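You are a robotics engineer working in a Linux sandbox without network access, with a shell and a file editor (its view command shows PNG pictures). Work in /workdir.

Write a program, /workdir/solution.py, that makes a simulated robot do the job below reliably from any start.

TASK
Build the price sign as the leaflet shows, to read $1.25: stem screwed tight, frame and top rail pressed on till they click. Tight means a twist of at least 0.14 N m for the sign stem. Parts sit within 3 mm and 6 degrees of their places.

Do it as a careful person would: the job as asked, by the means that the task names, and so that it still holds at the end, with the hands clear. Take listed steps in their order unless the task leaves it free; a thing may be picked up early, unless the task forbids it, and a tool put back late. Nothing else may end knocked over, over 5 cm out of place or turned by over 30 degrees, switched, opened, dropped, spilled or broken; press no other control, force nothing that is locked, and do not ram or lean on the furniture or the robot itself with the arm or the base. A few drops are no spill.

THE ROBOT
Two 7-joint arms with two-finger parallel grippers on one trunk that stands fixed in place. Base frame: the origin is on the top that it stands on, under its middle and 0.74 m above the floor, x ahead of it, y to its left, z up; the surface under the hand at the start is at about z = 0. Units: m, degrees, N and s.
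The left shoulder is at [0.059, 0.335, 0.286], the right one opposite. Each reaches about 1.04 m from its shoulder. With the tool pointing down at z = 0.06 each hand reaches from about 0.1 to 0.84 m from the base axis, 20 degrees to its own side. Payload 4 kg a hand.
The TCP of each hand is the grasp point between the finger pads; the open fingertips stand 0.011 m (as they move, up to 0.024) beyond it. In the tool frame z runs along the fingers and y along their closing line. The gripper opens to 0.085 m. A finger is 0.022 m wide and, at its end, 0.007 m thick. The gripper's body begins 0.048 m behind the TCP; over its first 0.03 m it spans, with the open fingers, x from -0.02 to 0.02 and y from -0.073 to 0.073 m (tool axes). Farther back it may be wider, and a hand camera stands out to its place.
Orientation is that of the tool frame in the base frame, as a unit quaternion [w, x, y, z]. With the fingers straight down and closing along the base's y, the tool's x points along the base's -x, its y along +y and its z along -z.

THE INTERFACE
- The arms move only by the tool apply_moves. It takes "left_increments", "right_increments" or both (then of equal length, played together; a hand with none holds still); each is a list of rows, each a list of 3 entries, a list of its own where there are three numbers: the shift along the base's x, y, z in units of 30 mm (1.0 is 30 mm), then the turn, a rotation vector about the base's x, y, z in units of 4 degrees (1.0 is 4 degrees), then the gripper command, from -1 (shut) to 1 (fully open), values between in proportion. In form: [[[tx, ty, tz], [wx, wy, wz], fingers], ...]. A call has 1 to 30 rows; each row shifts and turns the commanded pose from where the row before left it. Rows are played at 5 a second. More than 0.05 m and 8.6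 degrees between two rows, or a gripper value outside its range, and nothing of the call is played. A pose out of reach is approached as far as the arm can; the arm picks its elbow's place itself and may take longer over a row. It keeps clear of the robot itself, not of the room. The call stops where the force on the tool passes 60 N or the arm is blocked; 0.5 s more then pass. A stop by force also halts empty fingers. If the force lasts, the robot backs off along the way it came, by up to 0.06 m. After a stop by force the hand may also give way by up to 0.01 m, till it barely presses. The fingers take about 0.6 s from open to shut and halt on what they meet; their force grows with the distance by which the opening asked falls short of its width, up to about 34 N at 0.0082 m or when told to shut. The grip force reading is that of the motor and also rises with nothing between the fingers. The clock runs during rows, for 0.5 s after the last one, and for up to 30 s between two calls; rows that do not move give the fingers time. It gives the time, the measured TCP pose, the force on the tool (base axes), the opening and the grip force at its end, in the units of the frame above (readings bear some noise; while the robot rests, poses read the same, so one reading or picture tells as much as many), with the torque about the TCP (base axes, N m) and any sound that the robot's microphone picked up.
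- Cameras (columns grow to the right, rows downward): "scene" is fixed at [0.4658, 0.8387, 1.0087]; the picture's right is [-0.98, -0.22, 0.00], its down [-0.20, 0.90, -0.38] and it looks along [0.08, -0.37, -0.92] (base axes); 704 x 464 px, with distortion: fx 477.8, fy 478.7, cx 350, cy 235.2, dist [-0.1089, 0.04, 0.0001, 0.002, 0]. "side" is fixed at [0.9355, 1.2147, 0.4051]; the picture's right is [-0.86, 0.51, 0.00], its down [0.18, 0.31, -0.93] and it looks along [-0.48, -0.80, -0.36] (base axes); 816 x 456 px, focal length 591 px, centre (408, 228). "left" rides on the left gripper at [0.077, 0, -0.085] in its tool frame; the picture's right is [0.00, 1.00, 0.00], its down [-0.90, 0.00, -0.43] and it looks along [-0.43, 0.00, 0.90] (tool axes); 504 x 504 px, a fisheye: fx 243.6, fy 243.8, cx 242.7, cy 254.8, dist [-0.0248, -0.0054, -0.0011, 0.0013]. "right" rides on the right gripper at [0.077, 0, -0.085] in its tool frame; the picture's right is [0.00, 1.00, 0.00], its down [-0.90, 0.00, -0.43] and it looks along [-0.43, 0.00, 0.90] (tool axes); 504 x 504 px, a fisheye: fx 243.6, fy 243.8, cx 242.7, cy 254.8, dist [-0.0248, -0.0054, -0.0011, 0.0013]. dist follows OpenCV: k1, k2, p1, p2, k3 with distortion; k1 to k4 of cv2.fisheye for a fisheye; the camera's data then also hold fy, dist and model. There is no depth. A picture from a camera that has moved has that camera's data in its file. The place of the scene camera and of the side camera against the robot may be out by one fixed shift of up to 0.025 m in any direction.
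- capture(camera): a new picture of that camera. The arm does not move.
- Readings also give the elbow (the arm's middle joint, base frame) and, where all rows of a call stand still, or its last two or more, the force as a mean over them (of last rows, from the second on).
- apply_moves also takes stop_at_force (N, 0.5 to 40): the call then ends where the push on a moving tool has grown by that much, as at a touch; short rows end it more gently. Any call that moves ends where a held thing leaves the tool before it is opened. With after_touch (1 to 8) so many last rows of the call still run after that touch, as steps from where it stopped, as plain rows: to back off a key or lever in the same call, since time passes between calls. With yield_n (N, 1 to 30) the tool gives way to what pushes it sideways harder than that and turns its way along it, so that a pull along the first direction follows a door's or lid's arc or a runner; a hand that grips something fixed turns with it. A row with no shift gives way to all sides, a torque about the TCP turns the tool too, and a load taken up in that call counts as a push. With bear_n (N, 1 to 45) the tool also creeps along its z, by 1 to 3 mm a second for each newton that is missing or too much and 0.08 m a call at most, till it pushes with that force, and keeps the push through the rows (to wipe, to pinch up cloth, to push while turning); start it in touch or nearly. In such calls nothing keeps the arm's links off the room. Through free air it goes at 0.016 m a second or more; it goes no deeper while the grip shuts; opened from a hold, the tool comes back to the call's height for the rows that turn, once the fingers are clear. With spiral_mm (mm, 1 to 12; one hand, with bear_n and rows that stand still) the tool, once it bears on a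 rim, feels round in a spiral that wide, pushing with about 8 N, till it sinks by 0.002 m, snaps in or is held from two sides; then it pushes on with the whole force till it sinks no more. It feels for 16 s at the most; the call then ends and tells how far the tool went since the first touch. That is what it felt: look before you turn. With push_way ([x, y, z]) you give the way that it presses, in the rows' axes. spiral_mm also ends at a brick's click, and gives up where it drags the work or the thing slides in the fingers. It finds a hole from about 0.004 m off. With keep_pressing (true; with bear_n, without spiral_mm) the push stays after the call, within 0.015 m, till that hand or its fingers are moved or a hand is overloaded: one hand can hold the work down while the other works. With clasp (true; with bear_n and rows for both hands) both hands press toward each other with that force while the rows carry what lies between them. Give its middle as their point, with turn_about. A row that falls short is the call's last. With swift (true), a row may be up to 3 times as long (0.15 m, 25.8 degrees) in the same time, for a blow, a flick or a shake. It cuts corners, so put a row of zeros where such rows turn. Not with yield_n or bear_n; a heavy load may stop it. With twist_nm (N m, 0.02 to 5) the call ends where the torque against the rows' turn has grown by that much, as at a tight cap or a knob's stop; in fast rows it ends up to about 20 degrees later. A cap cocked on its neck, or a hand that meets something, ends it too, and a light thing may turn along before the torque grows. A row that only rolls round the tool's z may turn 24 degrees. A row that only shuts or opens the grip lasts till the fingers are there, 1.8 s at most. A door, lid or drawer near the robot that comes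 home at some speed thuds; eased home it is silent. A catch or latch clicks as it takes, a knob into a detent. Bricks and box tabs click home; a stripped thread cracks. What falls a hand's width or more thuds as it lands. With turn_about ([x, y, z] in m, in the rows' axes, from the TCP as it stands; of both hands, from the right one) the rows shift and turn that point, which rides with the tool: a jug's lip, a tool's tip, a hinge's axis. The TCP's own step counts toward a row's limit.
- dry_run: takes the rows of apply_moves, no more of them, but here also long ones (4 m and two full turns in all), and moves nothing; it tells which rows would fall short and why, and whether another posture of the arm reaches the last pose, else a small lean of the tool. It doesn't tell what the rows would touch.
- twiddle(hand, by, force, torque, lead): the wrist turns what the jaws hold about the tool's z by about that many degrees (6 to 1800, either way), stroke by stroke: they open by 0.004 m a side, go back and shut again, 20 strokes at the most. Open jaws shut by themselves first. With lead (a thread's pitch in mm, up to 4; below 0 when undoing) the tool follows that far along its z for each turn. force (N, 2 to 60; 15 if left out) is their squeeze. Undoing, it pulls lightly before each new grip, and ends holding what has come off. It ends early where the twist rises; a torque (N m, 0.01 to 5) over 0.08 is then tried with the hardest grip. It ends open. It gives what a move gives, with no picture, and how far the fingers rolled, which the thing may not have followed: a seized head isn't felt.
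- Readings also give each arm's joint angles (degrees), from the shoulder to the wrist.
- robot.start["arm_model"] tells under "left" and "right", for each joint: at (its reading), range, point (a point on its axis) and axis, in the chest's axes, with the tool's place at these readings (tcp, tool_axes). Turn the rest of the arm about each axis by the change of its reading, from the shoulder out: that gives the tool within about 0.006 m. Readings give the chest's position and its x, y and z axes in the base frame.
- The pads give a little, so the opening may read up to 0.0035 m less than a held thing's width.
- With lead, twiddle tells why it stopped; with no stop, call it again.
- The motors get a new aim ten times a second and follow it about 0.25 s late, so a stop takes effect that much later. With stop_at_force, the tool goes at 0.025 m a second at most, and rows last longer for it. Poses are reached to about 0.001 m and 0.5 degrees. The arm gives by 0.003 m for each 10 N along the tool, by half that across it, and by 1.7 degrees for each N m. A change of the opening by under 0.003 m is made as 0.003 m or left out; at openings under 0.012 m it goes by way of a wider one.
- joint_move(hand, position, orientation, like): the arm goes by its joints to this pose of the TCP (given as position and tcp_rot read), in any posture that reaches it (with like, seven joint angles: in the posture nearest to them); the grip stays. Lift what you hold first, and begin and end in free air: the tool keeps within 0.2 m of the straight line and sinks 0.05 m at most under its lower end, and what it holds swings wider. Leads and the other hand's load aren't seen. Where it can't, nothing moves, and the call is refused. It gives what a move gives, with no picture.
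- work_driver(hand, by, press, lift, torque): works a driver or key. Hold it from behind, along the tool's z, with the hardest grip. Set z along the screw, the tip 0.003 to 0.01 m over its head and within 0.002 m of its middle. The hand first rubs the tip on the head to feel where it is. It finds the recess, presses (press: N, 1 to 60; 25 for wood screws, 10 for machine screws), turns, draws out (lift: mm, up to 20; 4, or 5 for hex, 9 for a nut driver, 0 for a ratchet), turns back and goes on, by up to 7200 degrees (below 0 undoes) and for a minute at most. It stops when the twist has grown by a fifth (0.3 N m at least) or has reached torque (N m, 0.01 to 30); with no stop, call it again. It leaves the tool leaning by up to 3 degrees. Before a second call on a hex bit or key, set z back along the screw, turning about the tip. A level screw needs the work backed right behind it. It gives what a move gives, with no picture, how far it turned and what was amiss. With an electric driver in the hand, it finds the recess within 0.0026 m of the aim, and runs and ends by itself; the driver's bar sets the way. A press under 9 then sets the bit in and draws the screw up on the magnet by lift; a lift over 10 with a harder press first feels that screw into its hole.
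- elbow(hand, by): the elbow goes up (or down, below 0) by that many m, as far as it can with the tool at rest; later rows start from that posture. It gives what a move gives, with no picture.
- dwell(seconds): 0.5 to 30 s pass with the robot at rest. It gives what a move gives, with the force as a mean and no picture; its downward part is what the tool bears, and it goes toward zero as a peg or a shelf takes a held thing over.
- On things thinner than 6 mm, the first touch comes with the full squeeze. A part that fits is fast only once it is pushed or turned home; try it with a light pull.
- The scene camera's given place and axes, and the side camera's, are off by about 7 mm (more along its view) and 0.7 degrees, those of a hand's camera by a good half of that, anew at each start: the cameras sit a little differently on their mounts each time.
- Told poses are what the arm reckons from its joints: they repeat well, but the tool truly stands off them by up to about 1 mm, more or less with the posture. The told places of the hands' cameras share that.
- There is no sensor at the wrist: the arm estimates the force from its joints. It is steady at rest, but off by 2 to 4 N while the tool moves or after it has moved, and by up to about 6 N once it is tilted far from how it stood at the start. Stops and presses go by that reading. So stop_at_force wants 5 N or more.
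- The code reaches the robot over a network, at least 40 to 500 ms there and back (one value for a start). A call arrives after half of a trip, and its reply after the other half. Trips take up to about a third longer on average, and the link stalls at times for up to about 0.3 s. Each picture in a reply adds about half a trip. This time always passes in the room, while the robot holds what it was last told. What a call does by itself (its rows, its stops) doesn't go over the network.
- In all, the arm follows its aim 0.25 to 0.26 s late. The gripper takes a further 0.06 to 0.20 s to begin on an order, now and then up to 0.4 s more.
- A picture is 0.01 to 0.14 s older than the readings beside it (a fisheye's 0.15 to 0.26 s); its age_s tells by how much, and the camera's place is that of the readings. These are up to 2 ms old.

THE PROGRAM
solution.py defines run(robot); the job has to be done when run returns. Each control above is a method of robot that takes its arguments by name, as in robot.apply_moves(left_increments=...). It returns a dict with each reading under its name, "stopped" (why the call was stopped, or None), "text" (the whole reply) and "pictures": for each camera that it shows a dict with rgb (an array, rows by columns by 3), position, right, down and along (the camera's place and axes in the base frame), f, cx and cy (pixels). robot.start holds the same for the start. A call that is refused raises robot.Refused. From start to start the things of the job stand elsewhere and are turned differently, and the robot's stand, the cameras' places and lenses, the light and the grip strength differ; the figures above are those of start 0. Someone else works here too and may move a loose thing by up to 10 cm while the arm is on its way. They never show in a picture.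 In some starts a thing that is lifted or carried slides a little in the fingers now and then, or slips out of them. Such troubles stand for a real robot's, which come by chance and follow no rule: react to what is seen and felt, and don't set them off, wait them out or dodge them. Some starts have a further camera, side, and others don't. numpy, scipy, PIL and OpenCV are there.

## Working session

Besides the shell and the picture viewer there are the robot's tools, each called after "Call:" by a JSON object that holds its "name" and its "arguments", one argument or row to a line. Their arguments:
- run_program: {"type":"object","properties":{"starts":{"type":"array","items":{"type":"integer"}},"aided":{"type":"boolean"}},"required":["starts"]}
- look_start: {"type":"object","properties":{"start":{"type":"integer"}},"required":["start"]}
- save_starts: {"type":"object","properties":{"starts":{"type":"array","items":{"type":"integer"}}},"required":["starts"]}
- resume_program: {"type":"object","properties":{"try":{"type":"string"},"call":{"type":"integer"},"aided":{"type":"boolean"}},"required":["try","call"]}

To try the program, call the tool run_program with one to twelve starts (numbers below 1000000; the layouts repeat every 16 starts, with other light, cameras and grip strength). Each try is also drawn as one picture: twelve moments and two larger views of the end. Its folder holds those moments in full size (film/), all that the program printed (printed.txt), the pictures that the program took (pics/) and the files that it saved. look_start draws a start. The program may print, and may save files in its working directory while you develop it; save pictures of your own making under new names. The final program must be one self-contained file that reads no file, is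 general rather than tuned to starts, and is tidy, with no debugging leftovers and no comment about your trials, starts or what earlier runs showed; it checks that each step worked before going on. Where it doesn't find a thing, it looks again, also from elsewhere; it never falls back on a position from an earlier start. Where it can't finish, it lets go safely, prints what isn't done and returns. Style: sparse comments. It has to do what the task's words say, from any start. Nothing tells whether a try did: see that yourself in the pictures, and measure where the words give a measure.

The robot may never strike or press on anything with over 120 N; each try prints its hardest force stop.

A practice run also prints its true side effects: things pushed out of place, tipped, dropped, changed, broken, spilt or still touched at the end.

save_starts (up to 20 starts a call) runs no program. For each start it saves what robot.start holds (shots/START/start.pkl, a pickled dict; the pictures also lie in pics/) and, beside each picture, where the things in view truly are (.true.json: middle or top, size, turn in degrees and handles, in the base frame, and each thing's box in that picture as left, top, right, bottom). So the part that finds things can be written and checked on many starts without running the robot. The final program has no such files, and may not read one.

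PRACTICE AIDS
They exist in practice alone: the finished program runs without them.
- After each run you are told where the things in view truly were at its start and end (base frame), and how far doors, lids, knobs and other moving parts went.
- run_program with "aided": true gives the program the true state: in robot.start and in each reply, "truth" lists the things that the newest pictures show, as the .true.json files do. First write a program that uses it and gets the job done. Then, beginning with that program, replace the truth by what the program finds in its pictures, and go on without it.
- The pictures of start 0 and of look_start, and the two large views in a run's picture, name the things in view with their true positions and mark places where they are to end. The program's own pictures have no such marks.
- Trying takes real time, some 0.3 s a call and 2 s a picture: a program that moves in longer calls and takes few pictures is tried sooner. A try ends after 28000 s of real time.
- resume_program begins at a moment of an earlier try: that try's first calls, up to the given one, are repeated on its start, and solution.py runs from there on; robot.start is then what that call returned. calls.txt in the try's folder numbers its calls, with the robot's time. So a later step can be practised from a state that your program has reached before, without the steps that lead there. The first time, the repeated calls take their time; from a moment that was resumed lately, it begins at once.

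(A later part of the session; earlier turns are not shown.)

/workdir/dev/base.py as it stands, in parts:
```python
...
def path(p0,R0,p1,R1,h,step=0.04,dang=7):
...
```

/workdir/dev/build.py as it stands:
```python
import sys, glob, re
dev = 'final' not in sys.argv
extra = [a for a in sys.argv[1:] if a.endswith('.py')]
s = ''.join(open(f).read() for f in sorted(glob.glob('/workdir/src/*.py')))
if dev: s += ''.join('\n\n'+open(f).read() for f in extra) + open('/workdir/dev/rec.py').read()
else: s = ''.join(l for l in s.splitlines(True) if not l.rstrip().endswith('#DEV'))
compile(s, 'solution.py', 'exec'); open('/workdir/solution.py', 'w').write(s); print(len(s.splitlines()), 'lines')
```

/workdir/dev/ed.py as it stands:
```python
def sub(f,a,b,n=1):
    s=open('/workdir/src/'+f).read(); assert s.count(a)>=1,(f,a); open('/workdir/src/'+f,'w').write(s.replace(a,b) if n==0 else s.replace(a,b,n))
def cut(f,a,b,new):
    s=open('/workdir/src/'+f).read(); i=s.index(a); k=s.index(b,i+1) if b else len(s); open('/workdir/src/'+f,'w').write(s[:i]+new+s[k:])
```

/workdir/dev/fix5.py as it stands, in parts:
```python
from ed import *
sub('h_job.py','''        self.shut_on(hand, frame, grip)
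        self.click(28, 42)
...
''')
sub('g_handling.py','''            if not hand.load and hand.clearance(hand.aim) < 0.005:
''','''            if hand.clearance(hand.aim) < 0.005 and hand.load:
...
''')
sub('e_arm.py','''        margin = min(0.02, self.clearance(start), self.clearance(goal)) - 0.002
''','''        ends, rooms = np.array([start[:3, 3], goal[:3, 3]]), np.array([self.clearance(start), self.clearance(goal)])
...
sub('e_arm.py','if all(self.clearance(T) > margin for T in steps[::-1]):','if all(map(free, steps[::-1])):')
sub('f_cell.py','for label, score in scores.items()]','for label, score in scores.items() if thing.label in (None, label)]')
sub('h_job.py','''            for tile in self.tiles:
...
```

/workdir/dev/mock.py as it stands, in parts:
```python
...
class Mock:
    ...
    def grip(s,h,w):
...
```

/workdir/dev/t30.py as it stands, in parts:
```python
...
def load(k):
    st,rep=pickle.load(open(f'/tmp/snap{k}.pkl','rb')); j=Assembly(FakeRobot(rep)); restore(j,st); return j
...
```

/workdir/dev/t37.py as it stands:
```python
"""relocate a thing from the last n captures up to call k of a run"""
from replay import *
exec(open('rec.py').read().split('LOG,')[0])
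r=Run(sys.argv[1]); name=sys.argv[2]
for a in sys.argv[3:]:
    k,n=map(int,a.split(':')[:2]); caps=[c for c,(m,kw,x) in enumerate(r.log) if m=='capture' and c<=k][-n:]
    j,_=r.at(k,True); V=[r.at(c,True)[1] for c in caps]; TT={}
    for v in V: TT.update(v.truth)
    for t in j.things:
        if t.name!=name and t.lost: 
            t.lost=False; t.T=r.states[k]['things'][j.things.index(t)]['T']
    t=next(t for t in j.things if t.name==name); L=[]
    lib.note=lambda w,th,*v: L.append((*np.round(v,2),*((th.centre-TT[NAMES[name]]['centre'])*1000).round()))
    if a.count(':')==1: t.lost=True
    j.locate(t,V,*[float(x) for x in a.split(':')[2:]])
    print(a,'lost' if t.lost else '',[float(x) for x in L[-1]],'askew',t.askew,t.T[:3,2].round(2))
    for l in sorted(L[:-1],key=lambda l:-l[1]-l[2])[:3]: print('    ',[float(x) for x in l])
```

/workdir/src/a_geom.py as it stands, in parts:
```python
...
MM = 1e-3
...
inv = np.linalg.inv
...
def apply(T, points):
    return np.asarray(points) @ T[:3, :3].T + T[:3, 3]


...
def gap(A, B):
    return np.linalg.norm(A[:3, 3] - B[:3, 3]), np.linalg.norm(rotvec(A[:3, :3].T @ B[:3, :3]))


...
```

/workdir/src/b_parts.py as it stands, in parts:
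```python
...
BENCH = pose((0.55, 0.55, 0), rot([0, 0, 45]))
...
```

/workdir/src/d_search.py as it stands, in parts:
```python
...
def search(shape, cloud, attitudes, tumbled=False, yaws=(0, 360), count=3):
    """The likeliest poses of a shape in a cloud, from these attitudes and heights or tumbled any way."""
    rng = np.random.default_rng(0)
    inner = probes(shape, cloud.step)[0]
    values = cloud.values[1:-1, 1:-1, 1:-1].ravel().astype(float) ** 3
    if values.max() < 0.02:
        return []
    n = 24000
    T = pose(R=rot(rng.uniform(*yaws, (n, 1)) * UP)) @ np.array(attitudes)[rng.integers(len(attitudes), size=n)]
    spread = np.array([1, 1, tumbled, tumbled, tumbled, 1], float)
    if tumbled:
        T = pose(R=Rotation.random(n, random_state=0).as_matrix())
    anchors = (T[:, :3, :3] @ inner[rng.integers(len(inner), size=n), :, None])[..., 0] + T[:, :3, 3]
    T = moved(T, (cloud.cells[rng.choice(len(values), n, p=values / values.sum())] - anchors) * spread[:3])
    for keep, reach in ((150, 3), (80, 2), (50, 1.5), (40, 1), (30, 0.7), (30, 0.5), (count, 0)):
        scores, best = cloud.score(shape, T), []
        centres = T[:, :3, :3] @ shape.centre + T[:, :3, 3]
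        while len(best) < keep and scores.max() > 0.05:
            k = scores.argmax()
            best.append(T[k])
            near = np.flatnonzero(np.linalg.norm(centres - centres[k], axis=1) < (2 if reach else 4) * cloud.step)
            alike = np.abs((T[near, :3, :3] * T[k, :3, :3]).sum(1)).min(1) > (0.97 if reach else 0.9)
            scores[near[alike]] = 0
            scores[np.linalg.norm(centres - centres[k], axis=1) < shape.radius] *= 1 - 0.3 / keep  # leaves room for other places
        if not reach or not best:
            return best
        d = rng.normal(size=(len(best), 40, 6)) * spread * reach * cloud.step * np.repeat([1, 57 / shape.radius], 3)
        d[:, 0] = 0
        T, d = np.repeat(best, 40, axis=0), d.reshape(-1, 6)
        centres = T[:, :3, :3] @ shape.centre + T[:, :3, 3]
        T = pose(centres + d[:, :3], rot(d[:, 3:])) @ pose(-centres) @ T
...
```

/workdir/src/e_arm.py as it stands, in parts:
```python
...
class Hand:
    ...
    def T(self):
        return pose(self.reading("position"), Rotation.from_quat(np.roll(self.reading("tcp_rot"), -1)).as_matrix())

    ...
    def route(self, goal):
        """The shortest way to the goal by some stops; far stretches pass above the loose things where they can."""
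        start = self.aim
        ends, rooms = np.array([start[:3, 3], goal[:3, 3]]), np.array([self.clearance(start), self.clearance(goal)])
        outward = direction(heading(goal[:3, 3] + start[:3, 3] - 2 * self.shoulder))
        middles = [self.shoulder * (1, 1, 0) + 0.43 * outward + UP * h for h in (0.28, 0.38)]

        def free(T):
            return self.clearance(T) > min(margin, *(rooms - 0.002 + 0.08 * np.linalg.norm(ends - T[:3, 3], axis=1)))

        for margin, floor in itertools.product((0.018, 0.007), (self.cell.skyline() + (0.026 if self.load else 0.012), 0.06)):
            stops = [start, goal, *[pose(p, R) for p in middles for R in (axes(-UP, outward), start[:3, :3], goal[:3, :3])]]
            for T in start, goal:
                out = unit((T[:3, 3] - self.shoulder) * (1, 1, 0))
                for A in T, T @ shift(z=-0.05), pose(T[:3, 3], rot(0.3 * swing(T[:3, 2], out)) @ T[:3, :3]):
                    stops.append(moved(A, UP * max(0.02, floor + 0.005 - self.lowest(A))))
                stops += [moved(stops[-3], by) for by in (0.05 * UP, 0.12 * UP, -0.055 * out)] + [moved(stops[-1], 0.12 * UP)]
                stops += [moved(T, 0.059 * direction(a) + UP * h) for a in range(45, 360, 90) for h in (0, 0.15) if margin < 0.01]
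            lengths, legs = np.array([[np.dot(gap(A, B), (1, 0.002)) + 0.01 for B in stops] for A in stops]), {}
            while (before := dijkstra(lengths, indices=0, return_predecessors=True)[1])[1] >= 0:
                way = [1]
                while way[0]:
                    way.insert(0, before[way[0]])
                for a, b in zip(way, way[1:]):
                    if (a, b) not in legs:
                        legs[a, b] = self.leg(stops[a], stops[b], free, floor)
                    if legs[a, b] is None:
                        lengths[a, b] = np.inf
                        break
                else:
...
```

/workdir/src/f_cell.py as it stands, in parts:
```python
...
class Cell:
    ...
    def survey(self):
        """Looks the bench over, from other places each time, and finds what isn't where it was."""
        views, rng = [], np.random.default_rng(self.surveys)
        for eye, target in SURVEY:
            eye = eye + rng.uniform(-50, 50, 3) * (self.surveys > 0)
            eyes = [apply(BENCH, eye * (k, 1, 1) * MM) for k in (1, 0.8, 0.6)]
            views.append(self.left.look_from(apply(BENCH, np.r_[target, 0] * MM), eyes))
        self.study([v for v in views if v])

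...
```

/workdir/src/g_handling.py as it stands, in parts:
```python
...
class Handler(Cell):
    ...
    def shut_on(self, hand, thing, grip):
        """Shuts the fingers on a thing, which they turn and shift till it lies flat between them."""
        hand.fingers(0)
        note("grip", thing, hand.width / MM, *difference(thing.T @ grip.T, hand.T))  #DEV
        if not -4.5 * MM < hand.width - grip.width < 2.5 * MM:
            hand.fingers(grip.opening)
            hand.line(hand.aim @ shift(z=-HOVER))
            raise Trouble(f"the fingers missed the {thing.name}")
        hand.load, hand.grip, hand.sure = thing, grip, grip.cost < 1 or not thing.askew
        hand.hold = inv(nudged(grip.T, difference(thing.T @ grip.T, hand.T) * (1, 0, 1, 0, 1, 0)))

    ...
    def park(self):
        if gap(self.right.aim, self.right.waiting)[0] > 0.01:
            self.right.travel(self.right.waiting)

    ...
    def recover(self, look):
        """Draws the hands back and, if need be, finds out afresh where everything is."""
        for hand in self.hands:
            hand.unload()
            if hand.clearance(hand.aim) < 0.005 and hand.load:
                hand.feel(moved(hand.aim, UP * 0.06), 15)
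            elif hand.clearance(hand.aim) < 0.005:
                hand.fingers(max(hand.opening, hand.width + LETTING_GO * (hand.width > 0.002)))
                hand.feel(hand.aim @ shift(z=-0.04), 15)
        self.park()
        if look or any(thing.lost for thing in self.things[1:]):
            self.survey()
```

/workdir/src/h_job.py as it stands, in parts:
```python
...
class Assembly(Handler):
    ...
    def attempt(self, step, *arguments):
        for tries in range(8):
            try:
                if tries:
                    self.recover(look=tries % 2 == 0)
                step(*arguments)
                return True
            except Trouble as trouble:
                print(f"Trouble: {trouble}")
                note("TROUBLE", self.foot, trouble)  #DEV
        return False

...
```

```bash
cd /workdir/dev; cat > /tmp/e.py <<'EOF'
import sys; sys.path.insert(0,'/workdir/dev')
from ed import *
sub('d_search.py','''            alike = np.abs((T[near, :3, :3] * T[k, :3, :3]).sum(1)).min(1) > (0.97 if reach else 0.9)
''','''            alike = np.abs((T[near, :3, telling] * T[k, :3, telling]).sum(1)).min(1) > (0.97 if reach else 0.9)
''')
sub('d_search.py','''    n = 24000
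''','''    n, telling = 24000, slice(2 * (shape.colour == "steel"), 3)  # the stem's roll makes no difference
''')
EOF
python /tmp/e.py; python build.py; export OMP_NUM_THREADS=1; python t37.py 020_start2 stem 108:5 126:5 138:5 149:4:0.12; cd ../runs;  grep -v "candidate" 020_start6/notes.txt | grep "TROUBLE\|located\|grip\|lift\|felt\|spiral\|meet\|UNW\|press\|drag\|twist" | sed -n '8,200p' | cut -c1-110
```

```text
1976 lines
108:5  [0.73, 6.0, -4.0, 24.0] askew False [-0.  0.  1.]
     [1.0, 0.48, 0.29, 112.0, 76.0, 5.0]
     [0.0, 0.41, 0.35, 6.0, -4.0, 24.0]
     [1.0, 0.48, 0.27, 114.0, 76.0, 5.0]
126:5  [0.84, 10.0, -19.0, 24.0] askew False [ 0. -0. -1.]
     [0.0, 0.41, 0.42, 10.0, -19.0, 24.0]
     [1.0, 0.52, 0.29, 98.0, 63.0, 6.0]
     [1.0, 0.52, 0.29, 114.0, 78.0, 4.0]
138:5  [1.01, 0.0, 0.0, 0.0] askew False [ 0.47 -0.88  0.  ]
     [0.0, 0.37, 0.67, 0.0, 0.0, 0.0]
     [1.0, 0.51, 0.48, 7.0, -1.0, 20.0]
     [1.0, 0.51, 0.46, 9.0, -2.0, 18.0]
149:4:0.12  [0.83, 4.0, -6.0, 24.0] askew False [-0. -0. -1.]
     [1.0, 0.51, 0.35, 2.0, -5.0, 24.0]
     [1.0, 0.51, 0.35, 3.0, -5.0, 19.0]
     [0.0, 0.49, 0.36, 4.0, -6.0, 24.0]
#23 lift stem: 0.00 0.00 65.00 ERR 0.5 -0.2 0.0 y-0.4
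#37 felt stem: -0.15 0.11 0.50 0.46 -0.01 -0.97
#52 twiddle stem: the twist at the wrist rose to the torque asked for 685.00
#53 twiddle stem: the twist at the wrist rose to the torque asked for 1.00
#59 twist stem: 0.28
#68 grip frame: 12.00 0.28 0.29 0.29 0.03 0.08 -0.12
#68 lift frame: 0.00 0.00 65.00 ERR -0.7 -0.6 -0.0 y-0.2
#70 TROUBLE foot: the frame slipped out of the fingers ERR -0.9 -0.1 0.0 y64.2
#80 located frame: 1.37 ERR 0.0 -0.4 -0.7 y0.1
#88 located frame: 1.44 ERR -0.1 -0.4 -1.0 y0.2
#94 grip frame: 54.00 0.95 -0.07 0.14 0.03 0.01 -0.17
#94 lift frame: 0.00 0.00 65.00 ERR -0.4 -0.3 -1.4 y0.2
#96 TROUBLE foot: the frame slipped out of the fingers ERR -1.1 -0.2 0.0 y64.0
#106 located frame: 1.40 ERR -0.3 -0.7 -0.7 y0.4
#114 located frame: 1.46 ERR -0.6 -0.7 -0.4 y0.5
#120 grip frame: 54.00 -0.43 -0.20 0.78 -0.03 -0.17 -0.31
#120 lift frame: 0.00 0.00 65.00 ERR -0.3 -0.4 -1.1 y0.6
#127 meet frame: 0.77 1.46 -0.05 -1.12 0.23 0.55 0.20 ERR 0.0 1.1 -0.5 y0.8
#130 grip frame: 12.00 -0.28 -0.22 -0.34 -0.15 0.06 -0.13
#137 meet frame: 0.84 -0.42 -0.52 -2.42 0.72 -0.14 0.02 ERR -0.6 -1.3 -0.0 y-0.2
#140 grip frame: 12.00 0.32 0.90 0.47 -0.11 -0.13 0.15
#154 felt frame: -0.03 0.73 15.07 0.02 -0.13 -0.16
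#156 spiralled frame: -0.22 0.46 4.24 2.09 1.87 -0.63
#171 press frame: True 138.80
#185 grip tile $: 4.00 0.20 -0.44 0.19 -0.09 0.02 0.03
#185 lift tile $: 0.00 0.00 65.00 ERR -0.3 0.1 -0.0 y0.6
#198 felt tile $: -0.22 0.43 0.18 -0.04 -0.07 -0.27
#213 grip tile 1.: 4.00 -0.57 -0.23 0.49 -0.19 0.17 -0.23
#213 lift tile 1.: 0.00 0.00 65.00 ERR -0.7 0.0 -0.0 y0.3
#214 TROUBLE foot: the tile 1. slipped out of the fingers ERR -0.1 -1.7 0.0 y65.0
#224 located tile 1.: 1.30 ERR -0.9 -0.8 -4.5 y0.6
#235 located tile 1.: 1.38 ERR -0.6 -0.4 0.6 y0.9
#241 grip tile 1.: 4.00 -0.78 -0.23 0.27 0.06 -0.16 0.00
#241 lift tile 1.: 0.00 0.00 65.00 ERR -0.6 -0.2 0.5 y0.4
#254 felt tile 1.: 0.36 0.11 1.87 0.16 -0.08 -0.06
#269 grip tile 2: 4.00 0.03 0.66 1.29 0.10 -0.02 -0.16
#269 lift tile 2: 0.00 0.00 65.00 ERR -0.6 -0.6 -0.0 y0.5
#282 felt tile 2: -0.15 -0.04 -1.20 0.02 -0.20 0.38
#297 grip tile 5: 4.00 -1.05 -0.04 0.89 -0.14 -0.00 -0.09
#297 lift tile 5: 0.00 0.00 65.00 ERR -0.4 0.3 -0.0 y0.6
#310 felt tile 5: -0.08 0.35 0.74 -0.26 -0.14 0.13
#329 grip rail: 22.00 -0.13 0.11 1.43 0.00 0.00 -0.18
#329 lift rail: 0.00 0.00 65.00 ERR -0.3 0.3 0.0 y-0.0
#331 TROUBLE foot: the rail slipped out of the fingers ERR -0.0 -1.4 0.0 y65.0
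#340 UNWIND foot: -123.90 50.30 -94.70 97.40 15.50 65.20 -7.90 ERR -0.0 -1.4 0.0 y65.0
#344 located rail: 1.45 ERR -1.2 -1.0 0.0 y0.4
#352 located rail: 1.61 ERR 0.2 -0.8 -0.0 y0.5
#358 grip rail: 16.00 0.62 -0.90 -0.37 -0.23 0.01 -0.11
#358 lift rail: 0.00 0.00 65.00 ERR 0.1 -0.3 -0.0 y0.3
#365 meet rail: 0.68 0.62 0.41 -0.73 0.05 -0.17 -0.04 ERR -0.2 0.3 1.1 y0.2
#368 grip rail: 16.00 0.38 -0.13 -0.30 -0.08 -0.17 0.06
#373 TROUBLE foot: the rail slipped out of the fingers ERR -1.2 -0.2 0.0 y64.7
#384 located rail: 1.25 ERR 0.7 -0.4 0.0 y0.4
#390 UNWIND foot: -142.00 -53.10 -110.20 107.00 -46.60 93.30 92.80 ERR -0.6 -0.5 0.0 y64.6
#402 located rail: 1.29 ERR -0.1 -0.6 0.0 y0.5
#408 grip rail: 22.00 -0.86 0.76 0.81 -0.14 0.09 0.10
#408 lift rail: 66.92 38.64 27.71 ERR -0.7 -0.4 0.0 y0.5
#426 located rail: 1.68 ERR -0.3 -0.7 0.0 y-0.0
#432 grip rail: 22.00 -0.33 0.61 1.03 0.25 -0.05 -0.04
#432 lift rail: 0.00 0.00 65.00 ERR -0.7 -0.4 0.0 y-0.1
#446 felt rail: 0.48 0.62 0.17 0.07 -0.03 0.21
#460 press frame: False 221.90
#462 press frame: True 221.00
#474 grip flash: 2.80 0.07 0.33 0.06 0.02 -0.22 0.20
#474 lift flash: 0.00 0.00 65.00 ERR -0.3 0.1 -0.5 y0.8
#487 felt flash: -0.26 -0.12 0.33 -0.17 0.27 -0.34
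```

```bash
cd /workdir/runs; for s in 1 4 7 9 6; do echo == $s; grep "hold\|held\|felt" 020_start$s/notes.txt | awk '/hold/{n++; if(n%2==1){h=$0; sub(/^#[0-9]* hold /,"",h); split(h,a,"|"); split(a[1],b,": "); split(b[2],v," "); if(n%4==1) printf "%-8s",b[1]; printf " %s(%5s %5s %5s)",v[1],v[2],v[4],v[6]}} /felt/{sub(/.*: /,""); print "  felt",$1,$2,$3}'; done
```

```text
== 1
stem     0.75(-1.30  1.29 -0.11) 0.87(-0.28 -0.01 -0.28)  felt 0.05 -0.00 0.40
frame    0.97( 0.27  0.49  0.16) 0.95( 0.58  0.37  0.11)  felt 0.80 0.36 1.28
tile $   0.91(-0.81 -1.89  0.17) 0.86( 0.41 -1.32 -0.13)  felt -0.16 -0.11 2.01
tile 1.  0.98(-1.30 -0.62  0.31) 0.99(-0.36 -0.17  0.44)  felt 0.37 0.53 2.79
tile 2   0.95(-1.16 -2.88  0.13) 0.91( 0.49 -0.02 -0.50)  felt -0.28 0.48 2.97
tile 5   0.99(-1.13 -0.31  0.48) 0.88(-0.13 -0.48 -0.09)  felt -0.13 0.52 0.17
rail     0.96( 0.28  2.43 -0.38) 0.93( 0.61 -0.01 -0.10)  felt 0.51 -0.04 0.21
flash    0.95( 0.70 -0.50 -0.26) 0.97( 0.33 -0.72 -0.19)  felt -0.51 0.75 0.64
== 4
stem     0.80(-1.20  0.86 -0.02) 0.72(-0.64  0.17 -0.23)  felt 0.14 -0.14 5.76
frame    0.92(-0.53 -0.29 -0.24) 0.99(-0.25  0.17 -0.30)  felt -0.25 -0.05 1.20
tile $   0.95( 1.26 -0.30 -0.14) 0.94( 0.48 -0.16 -0.12)  felt -0.37 -0.72 0.48
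tile 1.  0.93( 0.46 -0.32  0.39) 1.01( 0.42 -0.48  0.10)  felt -0.01 0.01 0.10
tile 2   0.94( 0.63 -0.49  0.14) 0.96( 0.35 -0.79 -0.05)  felt -0.11 -0.07 -0.00
tile 5   0.97(-0.47 -0.18  0.16) 0.98( 0.13 -0.33 -0.08)  felt -0.45 0.26 0.40
rail     1.02( 0.50  1.71 -0.09) 1.00( 0.13  0.58 -0.06)  felt 0.17 0.52 -0.03
flash    0.87( 1.10  0.50 -0.15) 0.86( 0.44  0.06 -0.16)  felt 0.08 -0.23 0.51
== 7
stem     0.66(-0.41  0.42 -0.45) 0.73(-0.96 -0.04  0.35)  felt 0.34 -0.47 -0.36
frame    0.83( 0.04  0.04  0.14) 0.90(-0.16 -0.45 -0.13)  felt -0.05 -0.05 1.10
tile $   0.92( 1.19  0.01 -0.79) 0.88( 0.24 -1.04 -0.30)  felt -1.22 -0.72 -0.11
tile 1.  0.91(-0.47 -0.42  0.40) 0.96( 0.59 -0.74  0.07)  felt -0.15 0.21 0.10
tile 2   0.96(-0.70  0.31  0.62) 0.97( 0.60 -0.28 -0.58)  felt 0.26 -0.06 0.50
tile 5   0.97(-0.56  0.29 -0.22) 0.95(-0.56 -0.17 -0.04)  felt 0.01 0.30 0.20
rail     0.92(-0.15  0.72 -0.08) 0.94(-0.28  0.81 -0.17)  felt -0.07 0.73 -0.10
flash    0.90( 0.88 -0.37 -0.45) 0.93( 1.17 -0.45 -0.42)  felt -0.07 0.06 0.11
== 9
stem     0.83(-0.58 -0.31  0.11) 0.77(-0.64  0.11  0.08)  felt 0.09 -0.15 0.23
frame    0.89(-0.40 -0.39  0.02) 0.96(-0.44 -0.42  0.09)  felt -0.55 0.48 1.13
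tile $   0.97( 0.77 -0.51 -0.11) 0.94( 0.46 -0.98  0.94)  felt -0.24 0.34 0.36
tile 1.  0.98( 0.55 -1.38  0.17) 0.96( 0.39 -1.32 -0.12)  felt -0.32 0.56 1.09
tile 2   0.94( 0.01 -0.40  0.27) 0.96( 0.47 -0.94 -0.21)  felt -0.55 0.10 -0.04
tile 5   0.94(-0.41 -0.85  0.28) 0.97(-0.20 -0.85 -0.02)  felt -1.19 0.69 0.19
rail     1.02(-0.03  1.24  0.24) 0.98( 0.36  1.44  0.27)  felt 0.04 -0.29 0.28
flash    0.96( 0.71  0.24 -0.07) 0.94( 1.06  0.35 -0.05)  felt -0.43 0.41 0.18
== 6
stem     0.68( 0.95 -0.29 -0.21) 0.83( 0.49  0.54 -0.39)  felt -0.15 0.11 0.50
frame    0.99( 0.17  0.43 -0.23) 0.99( 0.13  0.71 -0.06)  felt -0.03 0.73 15.07
tile $   0.96( 0.12 -0.53  0.13) 0.96(-0.90 -0.61  0.40)  felt -0.22 0.43 0.18
tile 1.  0.92(-0.92  2.50 -0.92) 0.96( 0.73 -0.26  0.11)  felt 0.36 0.11 1.87
tile 2   0.93(-1.72  1.08 -0.11) 0.90( 1.03  2.55  0.13)  felt -0.15 -0.04 -1.20
tile 5   0.97(-0.62 -0.11  0.07) 0.95(-1.21 -0.77  0.87)  felt -0.08 0.35 0.74
rail     0.96( 0.09  0.84 -0.28) 0.92(-0.10  0.82 -0.26)  felt 0.48 0.62 0.17
flash    0.92(-0.61  2.98 -0.59) 0.92(-0.36  0.26 -0.13)  felt -0.26 -0.12 0.33
```

```bash
cd /workdir/dev; cat > /tmp/e.py <<'EOF'
import sys; sys.path.insert(0,'/workdir/dev')
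from ed import *
sub('e_arm.py','''for h in (0.28, 0.38)]
''','''for h in (0.28, 0.38)]
        if self.load:
            middles.append(apply(BENCH, (-0.15, 0, 0.28)))
''')
sub('e_arm.py','''+ 0.01 for B in stops] for A in stops]), {}
''','''+ 0.01 for B in stops] for A in stops]), {}
            if self.load:  # a load is better carried over the bench
                lengths += [4 * max(0, apply(inv(BENCH) @ T @ self.hold, self.load.shape.centre)[1] - 0.08) for T in stops]
''')
sub('f_cell.py','''            eyes = [apply(BENCH, eye * (k, 1, 1) * MM)''','''            eye[1] = min(eye[1], 70 if self.left.load else np.inf)
            eyes = [apply(BENCH, eye * (k, 1, 1) * MM)''')
sub('g_handling.py','''        if gap(self.right.aim, self.right.waiting)[0] > 0.01:''','''        if gap(self.right.aim, self.right.waiting)[0] > 0.01 and not self.right.load:''')
sub('g_handling.py','''        if look or any(thing.lost for thing in self.things[1:]):''','''        if any(thing.lost for thing in self.things[1:]) or (look and not any(hand.load for hand in self.hands)):''')
sub('h_job.py','for tries in range(8):','for tries in range(16):')
EOF
python /tmp/e.py; python build.py; export OMP_NUM_THREADS=1; (timeout 550 python mock.py 2,move:foot:0.2 7,move:numeral_block:0.12,slip:rail:0.1 > /tmp/m0.txt 2>&1 &) ; timeout 550 python mock.py 10,move:rail:0.1,slip:frame:0.1 11,move:fitting_block:0.15,slip:stem:0.1; sleep 35; cat /tmp/m0.txt
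```

```text
1981 lines
== 10,move:rail:0.1,slip:frame:0.1
  MOCK dropped frame [0.73 0.63 0.06] [-0.18  0.77  0.61]
Trouble: the frame slipped out of the fingers
  MOCK moved rail [0.03 0.05]
Trouble: the rail is not where it was seen
  MOCK BUMP left rail 334
The sign is built.
   OK [] calls 368 pics 99 sim 830 cpu 170
== 11,move:fitting_block:0.15,slip:stem:0.1
  MOCK dropped stem [0.49 0.6  0.01] [0.57 0.82 0.  ]
Trouble: the stem slipped out of the fingers
  MOCK moved fitting block [0.02 0.08]
Trouble: the fitting block is not where it was seen
  MOCK BUMP left rail 310
The sign is built.
   OK [] calls 344 pics 96 sim 762 cpu 169
== 2,move:foot:0.2
  MOCK moved foot [ 0.05 -0.  ]
Trouble: the foot is not where it was seen
  MOCK BUMP left rail 257
The sign is built.
   OK [] calls 291 pics 79 sim 660 cpu 120
== 7,move:numeral_block:0.12,slip:rail:0.1
  MOCK moved numeral block [ 0.07 -0.04]
Trouble: the tile $ slipped out of the fingers
  MOCK dropped rail [0.67 0.72 0.01] [-0.  1.  0.]
Trouble: the rail slipped out of the fingers
  MOCK BUMP left rail 324
The sign is built.
   OK [] calls 358 pics 101 sim 802 cpu 184
```

```bash
cd /workdir/dev; cat > /tmp/e.py <<'EOF'
import sys; sys.path.insert(0,'/workdir/dev')
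from ed import *
sub('g_handling.py','''        if not -4.5 * MM < hand.width - grip.width < 2.5 * MM:''','''        if not max(0.4 * grip.width, grip.width - 4.5 * MM) < hand.width < grip.width + 2.5 * MM:''')
EOF
python /tmp/e.py; python build.py
```

```text
1981 lines
```

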